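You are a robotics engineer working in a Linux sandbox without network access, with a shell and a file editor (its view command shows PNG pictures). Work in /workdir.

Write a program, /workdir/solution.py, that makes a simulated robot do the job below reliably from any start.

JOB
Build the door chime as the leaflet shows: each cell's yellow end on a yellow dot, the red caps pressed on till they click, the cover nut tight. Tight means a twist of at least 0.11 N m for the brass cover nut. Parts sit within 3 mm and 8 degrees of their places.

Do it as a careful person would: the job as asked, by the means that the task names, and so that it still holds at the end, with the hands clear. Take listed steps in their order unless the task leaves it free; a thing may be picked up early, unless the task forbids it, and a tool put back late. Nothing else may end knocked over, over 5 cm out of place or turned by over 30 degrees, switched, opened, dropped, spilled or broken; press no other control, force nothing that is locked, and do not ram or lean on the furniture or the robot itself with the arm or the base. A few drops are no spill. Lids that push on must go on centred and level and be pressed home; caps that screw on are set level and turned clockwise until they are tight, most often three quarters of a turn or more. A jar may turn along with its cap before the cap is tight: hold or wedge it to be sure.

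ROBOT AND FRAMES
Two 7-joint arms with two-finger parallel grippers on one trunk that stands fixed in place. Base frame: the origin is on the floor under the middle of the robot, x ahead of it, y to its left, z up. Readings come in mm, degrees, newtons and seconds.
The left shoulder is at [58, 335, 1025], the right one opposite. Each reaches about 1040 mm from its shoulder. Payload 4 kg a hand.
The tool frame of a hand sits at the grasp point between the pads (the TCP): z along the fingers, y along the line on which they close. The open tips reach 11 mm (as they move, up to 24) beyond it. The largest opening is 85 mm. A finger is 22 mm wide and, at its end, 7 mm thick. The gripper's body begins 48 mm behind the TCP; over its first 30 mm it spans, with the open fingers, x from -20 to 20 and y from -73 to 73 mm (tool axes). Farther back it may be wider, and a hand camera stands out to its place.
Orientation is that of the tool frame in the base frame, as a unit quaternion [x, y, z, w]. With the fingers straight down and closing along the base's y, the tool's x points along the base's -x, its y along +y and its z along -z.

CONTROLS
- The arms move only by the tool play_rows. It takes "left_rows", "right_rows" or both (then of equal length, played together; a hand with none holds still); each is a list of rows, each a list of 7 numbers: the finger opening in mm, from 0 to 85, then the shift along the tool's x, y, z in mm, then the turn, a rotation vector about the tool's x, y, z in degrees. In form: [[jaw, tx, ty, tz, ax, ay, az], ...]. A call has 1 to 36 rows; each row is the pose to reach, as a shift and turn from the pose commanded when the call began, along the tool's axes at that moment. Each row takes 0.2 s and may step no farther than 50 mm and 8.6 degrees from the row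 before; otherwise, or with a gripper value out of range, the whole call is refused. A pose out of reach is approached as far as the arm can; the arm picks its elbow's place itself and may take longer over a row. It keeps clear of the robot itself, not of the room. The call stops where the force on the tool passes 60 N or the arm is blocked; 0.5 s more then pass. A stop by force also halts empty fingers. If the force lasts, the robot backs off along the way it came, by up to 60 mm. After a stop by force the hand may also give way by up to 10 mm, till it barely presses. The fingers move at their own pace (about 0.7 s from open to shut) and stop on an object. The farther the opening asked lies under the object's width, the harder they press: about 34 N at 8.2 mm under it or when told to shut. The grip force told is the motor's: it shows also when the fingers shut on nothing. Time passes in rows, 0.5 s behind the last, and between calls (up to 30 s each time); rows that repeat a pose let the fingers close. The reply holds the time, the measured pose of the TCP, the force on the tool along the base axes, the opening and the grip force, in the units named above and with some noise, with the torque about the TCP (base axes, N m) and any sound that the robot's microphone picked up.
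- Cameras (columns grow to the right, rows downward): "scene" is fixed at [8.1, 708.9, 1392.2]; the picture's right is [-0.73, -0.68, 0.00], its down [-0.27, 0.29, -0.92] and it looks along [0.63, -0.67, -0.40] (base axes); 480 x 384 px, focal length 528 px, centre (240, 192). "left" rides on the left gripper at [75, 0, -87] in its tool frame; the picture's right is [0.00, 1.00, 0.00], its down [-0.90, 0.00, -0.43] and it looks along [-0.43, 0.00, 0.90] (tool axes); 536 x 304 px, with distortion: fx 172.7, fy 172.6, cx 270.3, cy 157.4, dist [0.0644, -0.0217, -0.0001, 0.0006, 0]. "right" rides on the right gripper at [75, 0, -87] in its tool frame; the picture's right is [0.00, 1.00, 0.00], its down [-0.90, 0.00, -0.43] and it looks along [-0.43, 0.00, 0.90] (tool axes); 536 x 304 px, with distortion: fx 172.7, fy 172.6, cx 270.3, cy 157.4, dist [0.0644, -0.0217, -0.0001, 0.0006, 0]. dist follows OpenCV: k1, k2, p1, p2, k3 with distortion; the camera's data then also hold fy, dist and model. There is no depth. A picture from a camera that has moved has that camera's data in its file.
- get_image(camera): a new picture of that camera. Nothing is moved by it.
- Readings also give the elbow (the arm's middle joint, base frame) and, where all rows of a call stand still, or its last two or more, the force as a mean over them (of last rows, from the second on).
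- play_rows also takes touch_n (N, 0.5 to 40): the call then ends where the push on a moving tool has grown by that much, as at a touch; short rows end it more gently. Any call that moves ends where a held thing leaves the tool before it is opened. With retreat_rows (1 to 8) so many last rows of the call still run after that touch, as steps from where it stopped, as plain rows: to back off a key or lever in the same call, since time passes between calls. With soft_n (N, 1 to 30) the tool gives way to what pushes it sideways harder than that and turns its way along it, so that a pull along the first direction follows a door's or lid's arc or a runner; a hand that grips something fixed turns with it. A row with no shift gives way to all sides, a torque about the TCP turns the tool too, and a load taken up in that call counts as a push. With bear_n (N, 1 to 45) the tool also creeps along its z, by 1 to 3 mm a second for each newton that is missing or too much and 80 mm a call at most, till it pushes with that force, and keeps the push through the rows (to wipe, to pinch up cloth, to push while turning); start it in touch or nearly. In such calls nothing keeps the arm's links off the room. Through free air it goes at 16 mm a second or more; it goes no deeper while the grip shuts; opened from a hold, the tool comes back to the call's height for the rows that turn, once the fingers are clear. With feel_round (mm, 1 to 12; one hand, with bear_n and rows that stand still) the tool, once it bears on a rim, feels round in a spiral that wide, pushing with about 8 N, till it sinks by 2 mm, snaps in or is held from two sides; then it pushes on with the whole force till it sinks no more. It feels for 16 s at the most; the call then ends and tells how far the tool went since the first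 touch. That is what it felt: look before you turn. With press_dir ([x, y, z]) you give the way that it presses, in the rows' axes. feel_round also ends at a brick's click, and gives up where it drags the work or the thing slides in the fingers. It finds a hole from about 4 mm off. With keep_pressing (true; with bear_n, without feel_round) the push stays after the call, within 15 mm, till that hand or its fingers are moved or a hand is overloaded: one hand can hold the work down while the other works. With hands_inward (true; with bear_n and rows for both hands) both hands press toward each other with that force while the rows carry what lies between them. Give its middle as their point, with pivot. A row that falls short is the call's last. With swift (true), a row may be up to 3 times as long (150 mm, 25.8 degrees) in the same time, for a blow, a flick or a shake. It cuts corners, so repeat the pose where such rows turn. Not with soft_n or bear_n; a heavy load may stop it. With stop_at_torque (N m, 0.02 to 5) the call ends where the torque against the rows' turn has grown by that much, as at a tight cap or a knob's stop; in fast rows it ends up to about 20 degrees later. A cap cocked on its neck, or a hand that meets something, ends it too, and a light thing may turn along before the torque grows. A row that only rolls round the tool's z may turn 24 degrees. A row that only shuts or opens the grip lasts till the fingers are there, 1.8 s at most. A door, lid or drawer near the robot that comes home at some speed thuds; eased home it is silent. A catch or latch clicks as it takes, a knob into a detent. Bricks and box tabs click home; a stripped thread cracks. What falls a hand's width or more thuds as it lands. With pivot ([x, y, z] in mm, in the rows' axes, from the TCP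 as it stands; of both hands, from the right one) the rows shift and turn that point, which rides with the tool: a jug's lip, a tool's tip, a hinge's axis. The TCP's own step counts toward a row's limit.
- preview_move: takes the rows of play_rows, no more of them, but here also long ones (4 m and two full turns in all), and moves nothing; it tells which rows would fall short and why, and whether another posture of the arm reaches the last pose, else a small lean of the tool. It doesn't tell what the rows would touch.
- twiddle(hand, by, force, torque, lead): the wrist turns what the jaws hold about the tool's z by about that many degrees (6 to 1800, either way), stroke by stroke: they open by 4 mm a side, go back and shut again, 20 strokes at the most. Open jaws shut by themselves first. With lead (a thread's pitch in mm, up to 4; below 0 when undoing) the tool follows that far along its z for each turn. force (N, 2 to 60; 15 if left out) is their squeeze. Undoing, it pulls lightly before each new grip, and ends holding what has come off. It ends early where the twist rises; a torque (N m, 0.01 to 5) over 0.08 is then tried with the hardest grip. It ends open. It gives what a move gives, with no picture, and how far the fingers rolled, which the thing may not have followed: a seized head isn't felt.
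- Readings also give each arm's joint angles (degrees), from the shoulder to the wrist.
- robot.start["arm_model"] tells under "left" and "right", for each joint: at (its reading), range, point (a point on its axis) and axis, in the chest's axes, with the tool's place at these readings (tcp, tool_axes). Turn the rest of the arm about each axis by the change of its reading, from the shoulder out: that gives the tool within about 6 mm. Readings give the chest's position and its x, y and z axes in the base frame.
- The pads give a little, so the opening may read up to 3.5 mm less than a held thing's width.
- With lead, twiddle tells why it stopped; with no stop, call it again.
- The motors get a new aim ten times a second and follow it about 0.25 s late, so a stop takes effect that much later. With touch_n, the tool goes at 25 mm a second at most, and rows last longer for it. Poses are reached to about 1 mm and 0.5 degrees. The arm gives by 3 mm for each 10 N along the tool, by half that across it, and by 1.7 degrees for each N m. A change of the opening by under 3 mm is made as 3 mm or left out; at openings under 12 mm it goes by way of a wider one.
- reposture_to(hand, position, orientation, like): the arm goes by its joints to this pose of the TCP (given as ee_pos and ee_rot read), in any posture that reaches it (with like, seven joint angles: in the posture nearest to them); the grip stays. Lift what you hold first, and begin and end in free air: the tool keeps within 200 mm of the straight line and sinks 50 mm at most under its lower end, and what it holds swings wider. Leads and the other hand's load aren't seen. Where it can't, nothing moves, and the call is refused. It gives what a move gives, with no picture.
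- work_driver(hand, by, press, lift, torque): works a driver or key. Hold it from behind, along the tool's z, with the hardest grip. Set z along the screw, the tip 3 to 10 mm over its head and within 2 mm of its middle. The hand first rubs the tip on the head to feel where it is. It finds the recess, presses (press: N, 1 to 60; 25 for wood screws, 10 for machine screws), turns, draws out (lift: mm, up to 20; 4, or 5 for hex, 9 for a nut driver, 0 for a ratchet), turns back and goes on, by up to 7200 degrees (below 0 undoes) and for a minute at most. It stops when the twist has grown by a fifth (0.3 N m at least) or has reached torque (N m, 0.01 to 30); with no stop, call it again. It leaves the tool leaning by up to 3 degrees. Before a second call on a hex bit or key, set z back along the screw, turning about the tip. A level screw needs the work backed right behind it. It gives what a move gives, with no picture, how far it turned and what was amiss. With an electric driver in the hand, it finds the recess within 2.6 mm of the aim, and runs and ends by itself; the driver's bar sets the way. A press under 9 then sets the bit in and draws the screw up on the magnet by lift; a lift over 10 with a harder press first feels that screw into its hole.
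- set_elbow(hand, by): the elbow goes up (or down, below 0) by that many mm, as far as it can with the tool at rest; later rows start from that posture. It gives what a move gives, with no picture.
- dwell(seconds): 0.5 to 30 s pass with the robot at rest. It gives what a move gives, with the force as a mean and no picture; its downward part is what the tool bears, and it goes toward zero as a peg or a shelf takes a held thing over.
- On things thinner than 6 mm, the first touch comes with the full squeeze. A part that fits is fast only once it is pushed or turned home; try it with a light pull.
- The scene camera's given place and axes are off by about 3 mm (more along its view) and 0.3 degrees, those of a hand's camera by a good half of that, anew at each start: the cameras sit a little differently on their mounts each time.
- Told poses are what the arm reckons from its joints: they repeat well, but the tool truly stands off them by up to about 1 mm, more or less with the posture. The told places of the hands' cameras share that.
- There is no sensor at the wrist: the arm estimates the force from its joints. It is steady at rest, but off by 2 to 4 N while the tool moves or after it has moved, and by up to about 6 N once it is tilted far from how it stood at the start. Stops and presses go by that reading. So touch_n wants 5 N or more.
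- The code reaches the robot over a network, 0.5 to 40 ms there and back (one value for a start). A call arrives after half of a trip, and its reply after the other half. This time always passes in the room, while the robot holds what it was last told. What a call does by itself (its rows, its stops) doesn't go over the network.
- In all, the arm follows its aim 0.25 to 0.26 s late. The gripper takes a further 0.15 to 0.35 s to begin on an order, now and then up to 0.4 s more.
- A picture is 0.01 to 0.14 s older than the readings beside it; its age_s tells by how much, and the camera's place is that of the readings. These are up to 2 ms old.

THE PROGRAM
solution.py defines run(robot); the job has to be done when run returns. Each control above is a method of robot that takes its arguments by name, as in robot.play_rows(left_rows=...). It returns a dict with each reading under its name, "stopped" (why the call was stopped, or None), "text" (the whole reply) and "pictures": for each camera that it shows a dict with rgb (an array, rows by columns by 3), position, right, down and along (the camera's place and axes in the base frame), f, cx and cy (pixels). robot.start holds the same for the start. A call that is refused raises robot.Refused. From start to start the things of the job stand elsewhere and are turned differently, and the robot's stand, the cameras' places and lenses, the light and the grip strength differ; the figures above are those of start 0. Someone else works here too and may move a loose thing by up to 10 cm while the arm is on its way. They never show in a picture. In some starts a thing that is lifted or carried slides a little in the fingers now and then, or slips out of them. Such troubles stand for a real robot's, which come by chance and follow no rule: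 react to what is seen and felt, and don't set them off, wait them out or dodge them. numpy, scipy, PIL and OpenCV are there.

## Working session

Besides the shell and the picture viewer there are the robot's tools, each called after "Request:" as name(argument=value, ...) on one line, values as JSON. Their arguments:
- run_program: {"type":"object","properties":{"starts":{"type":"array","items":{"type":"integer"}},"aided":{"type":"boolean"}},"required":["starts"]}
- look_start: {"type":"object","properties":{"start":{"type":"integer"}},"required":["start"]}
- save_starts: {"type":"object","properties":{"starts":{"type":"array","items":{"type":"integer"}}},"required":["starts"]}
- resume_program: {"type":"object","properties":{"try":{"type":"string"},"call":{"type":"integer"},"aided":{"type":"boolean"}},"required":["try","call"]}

Start 0 reads:
time_s: 0.0
left_ee_pos: [404.9, 218.1, 1120.3]
left_ee_rot: [0.0, 1.0, 0.0, 0.0]
left_ft_force: [0.0, 0.0, 0.0]
left_moment: [0.0, 0.0, 0.0]
left_opening: 85.2
left_grasp_force: 0.1
left_joint angles: [-22.5, 11.1, -49.7, 84.6, 8.4, 88.2, 153.2]
left_elbow: [127.9, 366.1, 1439.0]
right_ee_pos: [420.0, -186.5, 1120.3]
right_ee_rot: [0.0, 1.0, 0.0, -0.001]
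right_ft_force: [0.0, 0.0, 0.0]
right_moment: [0.0, 0.0, 0.0]
right_opening: 85.2
right_grasp_force: 0.0
right_joint angles: [-15.2, 15.5, -49.7, 80.4, 11.8, 89.5, 146.4]
right_elbow: [162.0, -366.1, 1432.0]
chest position: [-0.2, 0.1, 1024.8]
chest axes: [[1.0, -0.0002, 0.0], [0.0002, 1.0, 0.0], [0.0, 0.0, 1.0]]
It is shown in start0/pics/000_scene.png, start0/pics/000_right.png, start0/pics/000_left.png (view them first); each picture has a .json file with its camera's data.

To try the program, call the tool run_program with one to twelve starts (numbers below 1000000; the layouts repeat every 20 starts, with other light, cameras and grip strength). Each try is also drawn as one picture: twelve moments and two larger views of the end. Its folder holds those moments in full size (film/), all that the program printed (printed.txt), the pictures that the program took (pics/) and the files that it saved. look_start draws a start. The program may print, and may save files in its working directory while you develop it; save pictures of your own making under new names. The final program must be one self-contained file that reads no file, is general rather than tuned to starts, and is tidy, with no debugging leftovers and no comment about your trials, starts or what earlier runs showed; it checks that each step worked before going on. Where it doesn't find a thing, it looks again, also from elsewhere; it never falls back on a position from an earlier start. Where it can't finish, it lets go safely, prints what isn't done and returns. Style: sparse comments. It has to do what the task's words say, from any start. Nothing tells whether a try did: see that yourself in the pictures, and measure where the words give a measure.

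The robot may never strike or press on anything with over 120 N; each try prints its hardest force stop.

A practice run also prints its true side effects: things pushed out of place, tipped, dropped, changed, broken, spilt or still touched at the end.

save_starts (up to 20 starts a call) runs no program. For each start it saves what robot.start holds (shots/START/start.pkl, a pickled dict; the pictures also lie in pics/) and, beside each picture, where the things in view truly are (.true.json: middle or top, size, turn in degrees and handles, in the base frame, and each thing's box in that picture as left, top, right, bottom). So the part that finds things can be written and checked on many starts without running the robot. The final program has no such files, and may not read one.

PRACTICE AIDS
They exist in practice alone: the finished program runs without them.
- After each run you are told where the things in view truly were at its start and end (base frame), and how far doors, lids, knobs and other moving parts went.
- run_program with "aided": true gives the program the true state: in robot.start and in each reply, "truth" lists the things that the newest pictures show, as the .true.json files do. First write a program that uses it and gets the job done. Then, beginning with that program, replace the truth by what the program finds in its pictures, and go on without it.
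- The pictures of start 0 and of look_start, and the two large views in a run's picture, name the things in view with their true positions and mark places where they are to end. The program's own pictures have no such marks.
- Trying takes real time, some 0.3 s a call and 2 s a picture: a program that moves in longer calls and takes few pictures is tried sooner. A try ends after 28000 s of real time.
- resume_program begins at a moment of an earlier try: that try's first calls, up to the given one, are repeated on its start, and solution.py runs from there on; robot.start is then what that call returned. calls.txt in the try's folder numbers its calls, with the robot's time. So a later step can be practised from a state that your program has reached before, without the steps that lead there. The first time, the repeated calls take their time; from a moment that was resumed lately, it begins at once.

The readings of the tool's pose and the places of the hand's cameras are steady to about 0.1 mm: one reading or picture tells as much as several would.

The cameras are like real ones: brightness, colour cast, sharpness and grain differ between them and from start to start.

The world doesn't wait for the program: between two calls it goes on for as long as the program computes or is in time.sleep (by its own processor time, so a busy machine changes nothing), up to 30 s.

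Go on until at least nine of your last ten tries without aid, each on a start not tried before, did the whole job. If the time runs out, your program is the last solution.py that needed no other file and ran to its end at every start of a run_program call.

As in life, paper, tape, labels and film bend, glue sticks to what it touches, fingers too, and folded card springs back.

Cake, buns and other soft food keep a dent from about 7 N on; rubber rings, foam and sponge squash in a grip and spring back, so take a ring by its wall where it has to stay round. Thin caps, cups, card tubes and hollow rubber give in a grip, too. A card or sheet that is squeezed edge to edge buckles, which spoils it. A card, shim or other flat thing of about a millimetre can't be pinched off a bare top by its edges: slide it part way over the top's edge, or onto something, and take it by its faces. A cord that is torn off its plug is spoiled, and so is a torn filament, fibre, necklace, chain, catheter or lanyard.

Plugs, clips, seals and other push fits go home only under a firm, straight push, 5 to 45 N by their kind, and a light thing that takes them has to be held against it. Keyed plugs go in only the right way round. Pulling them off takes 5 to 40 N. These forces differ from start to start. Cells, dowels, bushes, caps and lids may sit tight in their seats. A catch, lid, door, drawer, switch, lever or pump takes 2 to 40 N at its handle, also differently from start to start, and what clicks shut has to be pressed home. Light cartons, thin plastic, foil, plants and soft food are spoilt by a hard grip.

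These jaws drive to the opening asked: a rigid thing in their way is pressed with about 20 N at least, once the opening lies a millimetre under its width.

```bash
cd /workdir; ls -laR . | head -50; cat start0/pics/*.json; python3 -c "import numpy, scipy, cv2, PIL, sys; print(sys.version, numpy.__version__, scipy.__version__, cv2.__version__, PIL.__version__)"; nproc; free -g
```

```text
.:
total 16
drwxr-xr-x  4 agent agent 4096 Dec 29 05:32 .
drwxr-xr-x 22 root  root  4096 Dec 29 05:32 ..
drwxr-xr-x  2 agent agent 4096 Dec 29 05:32 pics
drwxr-xr-x  3 agent agent 4096 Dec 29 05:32 start0

./pics:
total 8
drwxr-xr-x 2 agent agent 4096 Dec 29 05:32 .
drwxr-xr-x 4 agent agent 4096 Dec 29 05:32 ..

./start0:
total 12
drwxr-xr-x 3 agent agent 4096 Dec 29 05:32 .
drwxr-xr-x 4 agent agent 4096 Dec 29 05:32 ..
drwxr-xr-x 2 agent agent 4096 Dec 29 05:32 pics

./start0/pics:
total 788
drwxr-xr-x 2 agent agent   4096 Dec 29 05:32 .
drwxr-xr-x 3 agent agent   4096 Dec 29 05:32 ..
-rw-r--r-- 1 agent agent    271 Jan  1  1970 000_left.json
-rw-r--r-- 1 agent agent 239400 Jan  1  1970 000_left.png
-rw-r--r-- 1 agent agent    273 Jan  1  1970 000_right.json
-rw-r--r-- 1 agent agent 230987 Jan  1  1970 000_right.png
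-rw-r--r-- 1 agent agent    194 Jan  1  1970 000_scene.json
-rw-r--r-- 1 agent agent 307641 Jan  1  1970 000_scene.png
{"position": [330.1, 217.8, 1208.8], "right": [0.0002, 1.0, 0.0017], "down": [0.9028, -0.001, 0.4299], "along": [0.4299, 0.0015, -0.9028], "f": 172.7, "cx": 270.3, "cy": 157.4, "fy": 172.6, "dist": [0.0644, -0.0217, -0.0001, 0.0006, 0], "model": "radial", "age_s": 0.034}{"position": [344.5, -186.5, 1207.3], "right": [0.0002, 1.0, 0.0014], "down": [0.9031, -0.0008, 0.4294], "along": [0.4294, 0.0011, -0.9031], "f": 172.7, "cx": 270.3, "cy": 157.4, "fy": 172.6, "dist": [0.0644, -0.0217, -0.0001, 0.0006, 0], "model": "radial", "age_s": 0.041}{"position": [8.1, 708.9, 1392.2], "right": [-0.7304, -0.683, 0.0], "down": [-0.2743, 0.2934, -0.9158], "along": [0.6255, -0.6689, -0.4016], "f": 527.5, "cx": 240.0, "cy": 192.0, "age_s": 0.052}3.13.15 (main, Aug  5 2026, 12:25:43) [GCC 15.3.0] 2.3.5 1.16.1 4.12.0 12.3.0
2
               total        used        free      shared  buff/cache   available
Mem:               3           0           3           0           0           3
Swap:              0           0           0
```

View /workdir/start0/pics/000_scene.png

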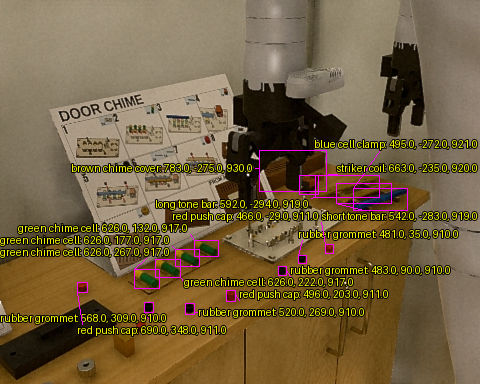

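View /workdir/start0/pics/000_right.png

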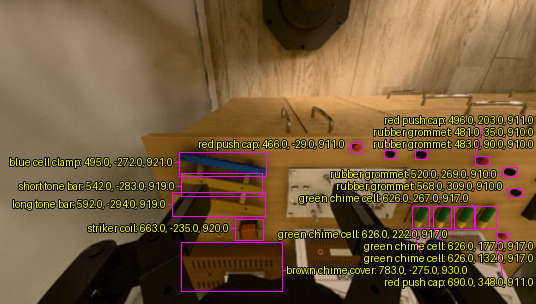

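View /workdir/start0/pics/000_left.png

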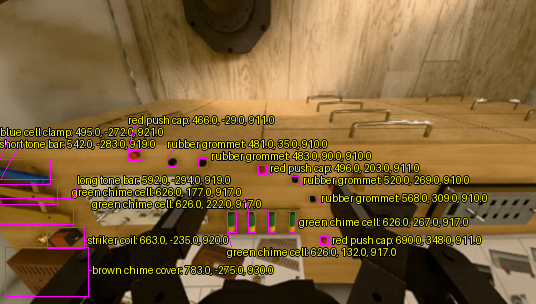

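Request:
save_starts(starts=[0,1,2,3,4,5,6,7,8,9,10,11,12,13,14,15,16,17,18,19])

```text
shots/0: start.pkl, pics/000_scene.true.json, pics/000_right.true.json, pics/000_left.true.json
shots/1: start.pkl, pics/000_scene.true.json, pics/000_right.true.json, pics/000_left.true.json
shots/2: start.pkl, pics/000_scene.true.json, pics/000_right.true.json, pics/000_left.true.json
shots/3: start.pkl, pics/000_scene.true.json, pics/000_right.true.json, pics/000_left.true.json
shots/4: start.pkl, pics/000_scene.true.json, pics/000_right.true.json, pics/000_left.true.json
shots/5: start.pkl, pics/000_scene.true.json, pics/000_right.true.json, pics/000_left.true.json
shots/6: start.pkl, pics/000_scene.true.json, pics/000_right.true.json, pics/000_left.true.json
shots/7: start.pkl, pics/000_scene.true.json, pics/000_right.true.json, pics/000_left.true.json
shots/8: start.pkl, pics/000_scene.true.json, pics/000_right.true.json, pics/000_left.true.json
shots/9: start.pkl, pics/000_scene.true.json, pics/000_right.true.json, pics/000_left.true.json
shots/10: start.pkl, pics/000_scene.true.json, pics/000_right.true.json, pics/000_left.true.json
shots/11: start.pkl, pics/000_scene.true.json, pics/000_right.true.json, pics/000_left.true.json
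shots/12: start.pkl, pics/000_scene.true.json, pics/000_right.true.json, pics/000_left.true.json
shots/13: start.pkl, pics/000_scene.true.json, pics/000_right.true.json, pics/000_left.true.json
shots/14: start.pkl, pics/000_scene.true.json, pics/000_right.true.json, pics/000_left.true.json
shots/15: start.pkl, pics/000_scene.true.json, pics/000_right.true.json, pics/000_left.true.json
shots/16: start.pkl, pics/000_scene.true.json, pics/000_right.true.json, pics/000_left.true.json
shots/17: start.pkl, pics/000_scene.true.json, pics/000_right.true.json, pics/000_left.true.json
shots/18: start.pkl, pics/000_scene.true.json, pics/000_right.true.json, pics/000_left.true.json
shots/19: start.pkl, pics/000_scene.true.json, pics/000_right.true.json, pics/000_left.true.json
```

Request:
look_start(start=1)

```text
time_s: 0.0
left_ee_pos: [431.3, 158.2, 1147.4]
left_ee_rot: [0.0, 1.0, 0.0, 0.0]
left_ft_force: [0.0, 0.0, 0.0]
left_moment: [0.0, 0.0, 0.0]
left_opening: 85.1
left_grasp_force: 0.0
left_joint angles: [3.8, 15.4, -29.4, 72.0, 7.5, 94.5, 148.2]
left_elbow: [169.0, 329.1, 1431.2]
right_ee_pos: [412.3, -204.1, 1163.9]
right_ee_rot: [0.0, 1.0, 0.0, 0.0]
right_ft_force: [0.0, 0.0, 0.0]
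right_moment: [0.0, 0.0, 0.0]
right_opening: 85.1
right_grasp_force: 0.1
right_joint angles: [-13.3, 12.0, -42.8, 74.6, 8.2, 96.4, 152.1]
right_elbow: [139.1, -356.0, 1437.0]
chest position: [0.1, 0.1, 1024.7]
chest axes: [[1.0, 0.0, 0.0], [0.0, 1.0, 0.0], [0.0, 0.0, 1.0]]
head pan, tilt: [-12.5, 55.0]
pictures: runs/002_start1/pics/000_scene.png, runs/002_start1/pics/000_right.png, runs/002_start1/pics/000_left.png
```

```bash
cd /workdir; ls shots/0 shots/0/pics; for f in shots/0/pics/*.true.json; do echo $f; cat $f; echo; done; python3 -c "
import pickle
s=pickle.load(open('shots/0/start.pkl','rb'))
for k,v in s.items():
    if k=='pictures':
        for c,p in v.items(): print(c,{a:(b if a!='rgb' else b.shape) for a,b in p.items()})
    else: print(k,repr(v))
"
```

```text
shots/0:
pics
start.pkl

shots/0/pics:
000_left.json
000_left.png
000_left.true.json
000_right.json
000_right.png
000_right.true.json
000_scene.json
000_scene.png
000_scene.true.json
shots/0/pics/000_left.true.json
{"time_s": 0.0, "things": [{"name": "rubber grommet", "centre": [520.0, 269.0, 910.0], "size": [14.0, 14.0, 10.0], "yaw": 10.0, "tilt": 0, "foot_top_z": [905.0, 915.0], "box": [291, 176, 299, 183]}, {"name": "green chime cell", "centre": [626.0, 267.0, 917.0], "size": [14.0, 14.0, 50.0], "yaw": -90.0, "tilt": 90, "foot_top_z": [910.0, 925.0], "box": [289, 211, 295, 232]}, {"name": "rubber grommet", "centre": [568.0, 309.0, 910.0], "size": [14.0, 14.0, 10.0], "yaw": -64.0, "tilt": 0, "foot_top_z": [905.0, 915.0], "box": [309, 195, 317, 203]}, {"name": "green chime cell", "centre": [626.0, 222.0, 917.0], "size": [14.0, 14.0, 50.0], "yaw": -90.0, "tilt": 90, "foot_top_z": [910.0, 925.0], "box": [268, 211, 275, 232]}, {"name": "rubber grommet", "centre": [483.0, 90.0, 910.0], "size": [14.0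, 14.0, 10.0], "yaw": 18.0, "tilt": 0, "foot_top_z": [905.0, 915.0], "box": [198, 158, 207, 167]}, {"name": "green chime cell", "centre": [626.0, 177.0, 917.0], "size": [14.0, 14.0, 50.0], "yaw": -90.0, "tilt": 90, "foot_top_z": [910.0, 925.0], "box": [248, 211, 255, 232]}, {"name": "rubber grommet", "centre": [481.0, 35.0, 910.0], "size": [14.0, 14.0, 10.0], "yaw": 32.0, "tilt": 0, "foot_top_z": [905.0, 915.0], "box": [167, 157, 177, 166]}, {"name": "green chime cell", "centre": [626.0, 132.0, 917.0], "size": [14.0, 14.0, 50.0], "yaw": -90.0, "tilt": 90, "foot_top_z": [910.0, 925.0], "box": [227, 211, 236, 232]}, {"name": "long tone bar", "centre": [592.0, -294.0, 919.0], "size": [190.0, 20.0, 4.0], "yaw": -103.0, "tilt": 0, "foot_top_z": [917.0, 921.0], "box": [-22, 198, 73, 224]}, {"name": "short tone bar", "centre": [542.0, -283.0, 919.0], "size": [156.0, 20.0, 4.0], "yaw": -103.0, "tilt": 0, "foot_top_z": [917.0, 921.0], "box": [-25, 179, 57, 204]}, {"name": "blue cell clamp", "centre": [495.0, -272.0, 921.0], "size": [158.0, 14.0, 9.0], "yaw": -103.0, "tilt": 0, "foot_top_z": [917.0, 926.0], "box": [-34, 159, 50, 184]}, {"name": "striker coil", "centre": [663.0, -235.0, 920.0], "size": [28.0, 62.0, 30.0], "yaw": -175.0, "tilt": 0, "foot_top_z": [905.0, 935.0], "box": [47, 227, 84, 248]}, {"name": "brown chime cover", "centre": [783.0, -275.0, 930.0], "size": [230.0, 125.0, 51.0], "yaw": -90.0, "tilt": 0, "foot_top_z": [905.0, 956.0], "box": [5, 247, 88, 296]}, {"name": "red push cap", "centre": [690.0, 348.0, 911.0], "size": [14.0, 14.0, 12.0], "yaw": -69.0, "tilt": 0, "foot_top_z": [905.0, 917.0], "box": [320, 236, 328, 244]}, {"name": "red push cap", "centre": [466.0, -29.0, 911.0], "size": [14.0, 14.0, 12.0], "yaw": 54.0, "tilt": 0, "foot_top_z": [905.0, 917.0],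 "box": [128, 150, 141, 160]}, {"name": "red push cap", "centre": [496.0, 203.0, 911.0], "size": [14.0, 14.0, 12.0], "yaw": 36.0, "tilt": 0, "foot_top_z": [905.0, 917.0], "box": [258, 165, 266, 174]}]}
shots/0/pics/000_right.true.json
{"time_s": 0.0, "things": [{"name": "rubber grommet", "centre": [520.0, 269.0, 910.0], "size": [14.0, 14.0, 10.0], "yaw": 10.0, "tilt": 0, "foot_top_z": [905.0, 915.0], "box": [503, 167, 517, 176]}, {"name": "green chime cell", "centre": [626.0, 267.0, 917.0], "size": [14.0, 14.0, 50.0], "yaw": -90.0, "tilt": 90, "foot_top_z": [910.0, 925.0], "box": [475, 206, 496, 229]}, {"name": "rubber grommet", "centre": [568.0, 309.0, 910.0], "size": [14.0, 14.0, 10.0], "yaw": -64.0, "tilt": 0, "foot_top_z": [905.0, 915.0], "box": [509, 188, 522, 197]}, {"name": "green chime cell", "centre": [626.0, 222.0, 917.0], "size": [14.0, 14.0, 50.0], "yaw": -90.0, "tilt": 90, "foot_top_z": [910.0, 925.0], "box": [454, 206, 474, 229]}, {"name": "rubber grommet", "centre": [483.0, 90.0, 910.0], "size": [14.0, 14.0, 10.0], "yaw": 18.0, "tilt": 0, "foot_top_z": [905.0, 915.0], "box": [415, 150, 427, 159]}, {"name": "green chime cell", "centre": [626.0, 177.0, 917.0], "size": [14.0, 14.0, 50.0], "yaw": -90.0, "tilt": 90, "foot_top_z": [910.0, 925.0], "box": [433, 206, 451, 228]}, {"name": "rubber grommet", "centre": [481.0, 35.0, 910.0], "size": [14.0, 14.0, 10.0], "yaw": 32.0, "tilt": 0, "foot_top_z": [905.0, 915.0], "box": [384, 150, 396, 158]}, {"name": "green chime cell", "centre": [626.0, 132.0, 917.0], "size": [14.0, 14.0, 50.0], "yaw": -90.0, "tilt": 90, "foot_top_z": [910.0, 925.0], "box": [412, 206, 429, 228]}, {"name": "long tone bar", "centre": [592.0, -294.0, 919.0], "size": [190.0, 20.0, 4.0], "yaw": -103.0, "tilt": 0, "foot_top_z": [917.0, 921.0], "box":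 [172, 192, 265, 216]}, {"name": "short tone bar", "centre": [542.0, -283.0, 919.0], "size": [156.0, 20.0, 4.0], "yaw": -103.0, "tilt": 0, "foot_top_z": [917.0, 921.0], "box": [181, 173, 262, 196]}, {"name": "blue cell clamp", "centre": [495.0, -272.0, 921.0], "size": [158.0, 14.0, 9.0], "yaw": -103.0, "tilt": 0, "foot_top_z": [917.0, 926.0], "box": [179, 152, 266, 176]}, {"name": "striker coil", "centre": [663.0, -235.0, 920.0], "size": [28.0, 62.0, 30.0], "yaw": -175.0, "tilt": 0, "foot_top_z": [905.0, 935.0], "box": [235, 219, 263, 240]}, {"name": "brown chime cover", "centre": [783.0, -275.0, 930.0], "size": [230.0, 125.0, 51.0], "yaw": -90.0, "tilt": 0, "foot_top_z": [905.0, 956.0], "box": [181, 242, 282, 291]}, {"name": "red push cap", "centre": [690.0, 348.0, 911.0], "size": [14.0, 14.0, 12.0], "yaw": -69.0, "tilt": 0, "foot_top_z": [905.0, 917.0], "box": [497, 232, 508, 240]}, {"name": "red push cap", "centre": [466.0, -29.0, 911.0], "size": [14.0, 14.0, 12.0], "yaw": 54.0, "tilt": 0, "foot_top_z": [905.0, 917.0], "box": [351, 143, 362, 152]}, {"name": "red push cap", "centre": [496.0, 203.0, 911.0], "size": [14.0, 14.0, 12.0], "yaw": 36.0, "tilt": 0, "foot_top_z": [905.0, 917.0], "box": [475, 156, 489, 165]}]}
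shots/0/pics/000_scene.true.json
{"time_s": 0.0, "things": [{"name": "rubber grommet", "centre": [520.0, 269.0, 910.0], "size": [14.0, 14.0, 10.0], "yaw": 10.0, "tilt": 0, "foot_top_z": [905.0, 915.0], "box": [185, 303, 194, 314]}, {"name": "green chime cell", "centre": [626.0, 267.0, 917.0], "size": [14.0, 14.0, 50.0], "yaw": -90.0, "tilt": 90, "foot_top_z": [910.0, 925.0], "box": [134, 269, 159, 288]}, {"name": "rubber grommet", "centre": [568.0, 309.0, 910.0], "size": [14.0, 14.0, 10.0], "yaw": -64.0, "tilt": 0, "foot_top_z": [905.0, 915.0], "box": [144, 302, 153, 312]}, {"name": "green chime cell", "centre": [626.0, 222.0, 917.0], "size": [14.0, 14.0, 50.0], "yaw": -90.0, "tilt": 90, "foot_top_z": [910.0, 925.0], "box": [155, 259, 180, 277]}, {"name": "rubber grommet", "centre": [483.0, 90.0, 910.0], "size": [14.0, 14.0, 10.0], "yaw": 18.0, "tilt": 0, "foot_top_z": [905.0, 915.0], "box": [278, 266, 286, 275]}, {"name": "green chime cell", "centre": [626.0, 177.0, 917.0], "size": [14.0, 14.0, 50.0], "yaw": -90.0, "tilt": 90, "foot_top_z": [910.0, 925.0], "box": [175, 249, 199, 266]}, {"name": "rubber grommet", "centre": [481.0, 35.0, 910.0], "size": [14.0, 14.0, 10.0], "yaw": 32.0, "tilt": 0, "foot_top_z": [905.0, 915.0], "box": [298, 255, 306, 263]}, {"name": "green chime cell", "centre": [626.0, 132.0, 917.0], "size": [14.0, 14.0, 50.0], "yaw": -90.0, "tilt": 90, "foot_top_z": [910.0, 925.0], "box": [194, 240, 218, 256]}, {"name": "long tone bar", "centre": [592.0, -294.0, 919.0], "size": [190.0, 20.0, 4.0], "yaw": -103.0, "tilt": 0, "foot_top_z": [917.0, 921.0], "box": [315, 175, 379, 197]}, {"name": "short tone bar", "centre": [542.0, -283.0, 919.0], "size": [156.0, 20.0, 4.0], "yaw": -103.0, "tilt": 0, "foot_top_z": [917.0, 921.0], "box": [336, 183, 391, 203]}, {"name":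 "blue cell clamp", "centre": [495.0, -272.0, 921.0], "size": [158.0, 14.0, 9.0], "yaw": -103.0, "tilt": 0, "foot_top_z": [917.0, 926.0], "box": [353, 188, 407, 210]}, {"name": "striker coil", "centre": [663.0, -235.0, 920.0], "size": [28.0, 62.0, 30.0], "yaw": -175.0, "tilt": 0, "foot_top_z": [905.0, 935.0], "box": [299, 175, 318, 194]}, {"name": "brown chime cover", "centre": [783.0, -275.0, 930.0], "size": [230.0, 125.0, 51.0], "yaw": -90.0, "tilt": 0, "foot_top_z": [905.0, 956.0], "box": [259, 150, 326, 191]}, {"name": "red push cap", "centre": [690.0, 348.0, 911.0], "size": [14.0, 14.0, 12.0], "yaw": -69.0, "tilt": 0, "foot_top_z": [905.0, 917.0], "box": [77, 282, 87, 292]}, {"name": "red push cap", "centre": [466.0, -29.0, 911.0], "size": [14.0, 14.0, 12.0], "yaw": 54.0, "tilt": 0, "foot_top_z": [905.0, 917.0], "box": [325, 244, 333, 253]}, {"name": "red push cap", "centre": [496.0, 203.0, 911.0], "size": [14.0, 14.0, 12.0], "yaw": 36.0, "tilt": 0, "foot_top_z": [905.0, 917.0], "box": [226, 290, 235, 301]}]}
stopped None
text 'time_s: 0.0\nleft_ee_pos: [404.9, 218.1, 1120.3]\nleft_ee_rot: [0.0, 1.0, 0.0, 0.0]\nleft_ft_force: [0.0, 0.0, 0.0]\nleft_moment: [0.0, 0.0, 0.0]\nleft_opening: 85.2\nleft_grasp_force: 0.1\nleft_joint angles: [-22.5, 11.1, -49.7, 84.6, 8.4, 88.2, 153.2]\nleft_elbow: [127.9, 366.1, 1439.0]\nright_ee_pos: [420.0, -186.5, 1120.3]\nright_ee_rot: [0.0, 1.0, 0.0, -0.001]\nright_ft_force: [0.0, 0.0, 0.0]\nright_moment: [0.0, 0.0, 0.0]\nright_opening: 85.2\nright_grasp_force: 0.0\nright_joint angles: [-15.2, 15.5, -49.7, 80.4, 11.8, 89.5, 146.4]\nright_elbow: [162.0, -366.1, 1432.0]\nchest position: [-0.2, 0.1, 1024.8]\nchest axes: [[1.0, -0.0002, 0.0], [0.0002, 1.0, 0.0], [0.0, 0.0, 1.0]]'
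time_s 0.0
left_ee_pos [404.9, 218.1, 1120.3]
left_ee_rot [0.0, 1.0, 0.0, 0.0]
left_ft_force [0.0, 0.0, 0.0]
left_moment [0.0, 0.0, 0.0]
left_opening 85.2
left_grasp_force 0.1
left_joint angles [-22.5, 11.1, -49.7, 84.6, 8.4, 88.2, 153.2]
left_elbow [127.9, 366.1, 1439.0]
right_ee_pos [420.0, -186.5, 1120.3]
right_ee_rot [0.0, 1.0, 0.0, -0.001]
right_ft_force [0.0, 0.0, 0.0]
right_moment [0.0, 0.0, 0.0]
right_opening 85.2
right_grasp_force 0.0
right_joint angles [-15.2, 15.5, -49.7, 80.4, 11.8, 89.5, 146.4]
right_elbow [162.0, -366.1, 1432.0]
chest position [-0.2, 0.1, 1024.8]
chest axes [[1.0, -0.0002, 0.0], [0.0002, 1.0, 0.0], [0.0, 0.0, 1.0]]
scene {'position': array([   8.1,  708.9, 1392.2]), 'right': array([-0.7304, -0.683 ,  0.    ]), 'down': array([-0.2743,  0.2934, -0.9158]), 'along': array([ 0.6255, -0.6689, -0.4016]), 'f': 527.5, 'cx': 240.0, 'cy': 192.0, 'age_s': 0.052, 'rgb': (384, 480, 3)}
right {'position': array([ 344.5, -186.5, 1207.3]), 'right': array([2.0e-04, 1.0e+00, 1.4e-03]), 'down': array([ 9.031e-01, -8.000e-04,  4.294e-01]), 'along': array([ 0.4294,  0.0011, -0.9031]), 'f': 172.7, 'cx': 270.3, 'cy': 157.4, 'fy': 172.6, 'dist': array([ 0.0644, -0.0217, -0.0001,  0.0006,  0.    ]), 'model': 'radial', 'age_s': 0.041, 'rgb': (304, 536, 3)}
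left {'position': array([ 330.1,  217.8, 1208.8]), 'right': array([2.0e-04, 1.0e+00, 1.7e-03]), 'down': array([ 0.9028, -0.001 ,  0.4299]), 'along': array([ 0.4299,  0.0015, -0.9028]), 'f': 172.7, 'cx': 270.3, 'cy': 157.4, 'fy': 172.6, 'dist': array([ 0.0644, -0.0217, -0.0001,  0.0006,  0.    ]), 'model': 'radial', 'age_s': 0.034, 'rgb': (304, 536, 3)}
arm_model {'left': {'at': [-22.55, 11.1, -49.67, 84.59, 8.42, 88.19, 153.17], 'range': [[-175.0, 175.0], [-126.0, 126.0], [-175.0, 175.0], [2.0, 145.0], [-175.0, 175.0], [-117.0, 117.0], [-175.0, 175.0]], 'point': [[60.0, 330.0, -128.4], [57.9, 335.0, 0.0], [92.9, 356.4, 206.4], [127.5, 366.3, 413.8], [310.5, 266.5, 408.2], [404.9, 218.6, 404.8], [404.8, 218.4, 237.4]], 'axis': [[0.0, 0.0, -1.0], [-0.3835, 0.9235, 0.0], [0.1778, 0.0738, 0.9813], [0.4426, 0.8846, -0.1467], [0.8918, -0.4514, -0.0315], [0.4516, 0.8922, -0.0003], [-0.0001, -0.0003, -1.0]], 'slides': [False, False, False, False, False, False, False], 'tcp': [404.8, 218.3, 95.3], 'tool_axes': [[-1.0, 0.0003, 0.0001], [0.0003, 1.0, -0.0003], [-0.0001, -0.0003, -1.0]]}, 'right': {'at': [-15.15, 15.52, -49.66, 80.42, 11.76, 89.46, 146.41], 'range': [[-175.0, 175.0], [-126.0, 126.0], [-175.0, 175.0], [2.0, 145.0], [-175.0, 175.0], [-117.0, 117.0], [-175.0, 175.0]], 'point': [[60.0, -330.0, -128.4], [58.6, -335.2, 0.0], [111.3, -356.1, 202.7], [162.1, -365.6, 406.7], [332.3, -245.1, 405.9], [420.5, -186.3, 404.8], [420.2, -186.3, 237.3]], 'axis': [[0.0, 0.0, 1.0], [0.2614, 0.9652, 0.0], [-0.2582, 0.0699, -0.9636], [-0.5397, 0.8168, 0.2039], [-0.8331, -0.5531, 0.0104], [-0.5531, 0.8331, 0.0002], [0.001, 0.0004, 1.0]], 'slides': [False, False, False, False, False, False, False], 'tcp': [420.1, -186.3, 95.3], 'tool_axes': [[-1.0, 0.0002, 0.001], [0.0002, 1.0, -0.0004],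 [-0.001, -0.0004, -1.0]]}}
```

View /workdir/runs/002_start1/pics/000_scene.png

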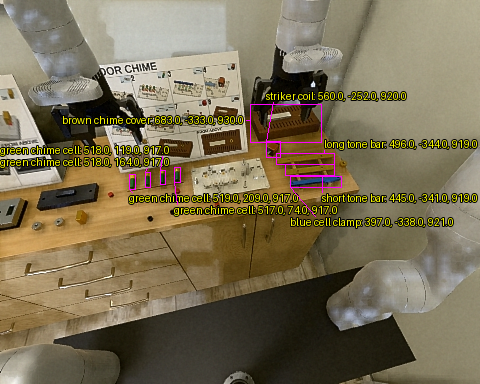

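```bash
cd /workdir; mkdir -p mine; cat > tile.py <<'E'
import sys, cv2, numpy as np
def tile(ims, cols, scale=1, labels=None):
    h=max(i.shape[0] for i in ims); w=max(i.shape[1] for i in ims)
    rows=(len(ims)+cols-1)//cols
    out=np.zeros((rows*h,cols*w,3),np.uint8)
    for k,i in enumerate(ims):
        i=i.copy()
        if labels: cv2.putText(i,str(labels[k]),(4,16),0,0.55,(0,255,255),2)
        r,c=divmod(k,cols); out[r*h:r*h+i.shape[0],c*w:c*w+i.shape[1]]=i
    if scale!=1: out=cv2.resize(out,None,fx=scale,fy=scale,interpolation=cv2.INTER_CUBIC if scale>1 else cv2.INTER_AREA)
    return out
E
python3 -c "
from tile import *
for a in (0,1):
    r=range(a*12,min(20,a*12+12))
    cv2.imwrite(f'mine/scenes{a}.png',tile([cv2.imread(f'shots/{i}/pics/000_scene.png') for i in r],4,1,list(r)))
import pickle, json
for i in range(20):
    s=pickle.load(open(f'shots/{i}/start.pkl','rb'))
    print(i,s['left_ee_pos'],s['right_ee_pos'],s['chest position'],[ (c,p['rgb'].shape[:2],p['f']) for c,p in s['pictures'].items()],s['pictures']['scene']['position'], s.get('head pan, tilt'))
"
```

```text
0 [404.9, 218.1, 1120.3] [420.0, -186.5, 1120.3] [-0.2, 0.1, 1024.8] [('scene', (384, 480), 527.5), ('right', (304, 536), 172.7), ('left', (304, 536), 172.7)] [   8.1  708.9 1392.2] None
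1 [431.3, 158.2, 1147.4] [412.3, -204.1, 1163.9] [0.1, 0.1, 1024.7] [('scene', (384, 480), 236.2), ('right', (304, 536), 172.7), ('left', (304, 536), 172.7)] [  14.4  -15.6 1495.3] [-12.5, 55.0]
2 [446.7, 108.9, 1120.4] [317.4, -203.0, 1233.7] [-0.0, 0.1, 1024.9] [('scene', (384, 480), 527.5), ('right', (304, 536), 172.7), ('left', (304, 536), 172.7)] [ 128.2  788.4 1363.6] None
3 [457.0, 51.4, 1169.0] [374.4, -267.0, 1155.1] [-0.1, 0.0, 1024.6] [('scene', (384, 480), 465.0), ('right', (304, 536), 172.7), ('left', (304, 536), 172.7)] [  57.2 -135.4 1954.6] None
4 [544.1, -1.7, 1119.6] [322.5, -327.9, 1223.3] [-0.0, -0.0, 1024.9] [('scene', (384, 480), 243.8), ('right', (304, 536), 172.7), ('left', (304, 536), 172.7)] [  21.1  -16.6 1504.7] [-12.1, 47.9]
5 [457.4, 46.8, 1210.0] [377.2, -261.7, 1167.9] [0.0, 0.2, 1024.8] [('scene', (384, 480), 527.5), ('right', (304, 536), 172.7), ('left', (304, 536), 172.7)] [-979.5 2127.4 2045.7] None
6 [312.0, 208.3, 1202.6] [449.8, -93.0, 1120.6] [-0.0, -0.1, 1024.7] [('scene', (384, 480), 527.5), ('right', (304, 536), 172.7), ('left', (304, 536), 172.7)] [-101.2  822.3 1334.2] None
7 [432.1, 156.1, 1144.9] [408.6, -211.1, 1169.4] [-0.1, 0.1, 1024.8] [('scene', (384, 480), 527.5), ('right', (304, 536), 172.7), ('left', (304, 536), 172.7)] [  29.4  879.8 1254.6] None
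8 [407.7, 210.9, 1120.0] [350.5, -136.7, 1192.7] [0.0, -0.0, 1024.9] [('scene', (384, 480), 478.1), ('right', (304, 536), 172.7), ('left', (304, 536), 172.7)] [ 230.6  879.2 1222.7] None
9 [455.6, 59.8, 1200.4] [353.2, -294.8, 1211.3] [0.2, 0.1, 1024.7] [('scene', (384, 480), 214.3), ('right', (304, 536), 172.7), ('left', (304, 536), 172.7)] [  13.2  -10.1 1492.9] [-8.3, 57.0]
10 [400.9, 225.1, 1120.4] [361.5, -104.6, 1165.4] [0.0, -0.1, 1024.9] [('scene', (384, 480), 527.5), ('right', (304, 536), 172.7), ('left', (304, 536), 172.7)] [ -68.5  726.6 1260.9] None
11 [457.0, 47.5, 1179.7] [387.6, -246.1, 1147.3] [0.1, -0.1, 1024.8] [('scene', (384, 480), 494.5), ('right', (304, 536), 172.7), ('left', (304, 536), 172.7)] [ 106.6  724.  1370.5] None
12 [339.5, 161.7, 1167.7] [338.1, -164.3, 1202.7] [0.2, 0.0, 1024.9] [('scene', (384, 480), 527.5), ('right', (304, 536), 172.7), ('left', (304, 536), 172.7)] [ -27.9  768.2 1369.1] None
13 [418.7, 190.6, 1120.2] [349.9, -138.6, 1207.4] [-0.1, -0.1, 1024.8] [('scene', (384, 480), 508.7), ('right', (304, 536), 172.7), ('left', (304, 536), 172.7)] [  61.3  760.3 1334.9] None
14 [353.6, 128.0, 1204.4] [332.3, -176.4, 1211.0] [0.0, 0.1, 1024.9] [('scene', (384, 480), 527.5), ('right', (304, 536), 172.7), ('left', (304, 536), 172.7)] [ 117.5  694.  1273.5] None
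15 [342.9, 154.8, 1214.9] [417.4, -192.1, 1156.5] [-0.1, -0.0, 1024.7] [('scene', (384, 480), 524.1), ('right', (304, 536), 172.7), ('left', (304, 536), 172.7)] [ -33.3  779.5 1401. ] None
16 [360.3, 108.4, 1153.7] [399.0, -228.9, 1120.5] [-0.0, -0.2, 1024.7] [('scene', (384, 480), 527.5), ('right', (304, 536), 172.7), ('left', (304, 536), 172.7)] [  -2.   718.2 1411.7] None
17 [339.8, 162.9, 1191.2] [436.5, -145.8, 1120.9] [0.1, -0.2, 1024.8] [('scene', (384, 480), 527.5), ('right', (304, 536), 172.7), ('left', (304, 536), 172.7)] [ -31.1  703.6 1364.8] None
18 [442.5, 125.5, 1120.1] [307.9, -216.3, 1239.7] [0.1, 0.0, 1024.7] [('scene', (384, 480), 211.8), ('right', (304, 536), 172.7), ('left', (304, 536), 172.7)] [  21.2  -12.6 1503.9] [-9.2, 48.6]
19 [409.7, 208.7, 1120.1] [368.1, -76.7, 1182.3] [0.0, 0.1, 1024.8] [('scene', (384, 480), 527.5), ('right', (304, 536), 172.7), ('left', (304, 536), 172.7)] [ 235.9  846.6 1216.1] None
```

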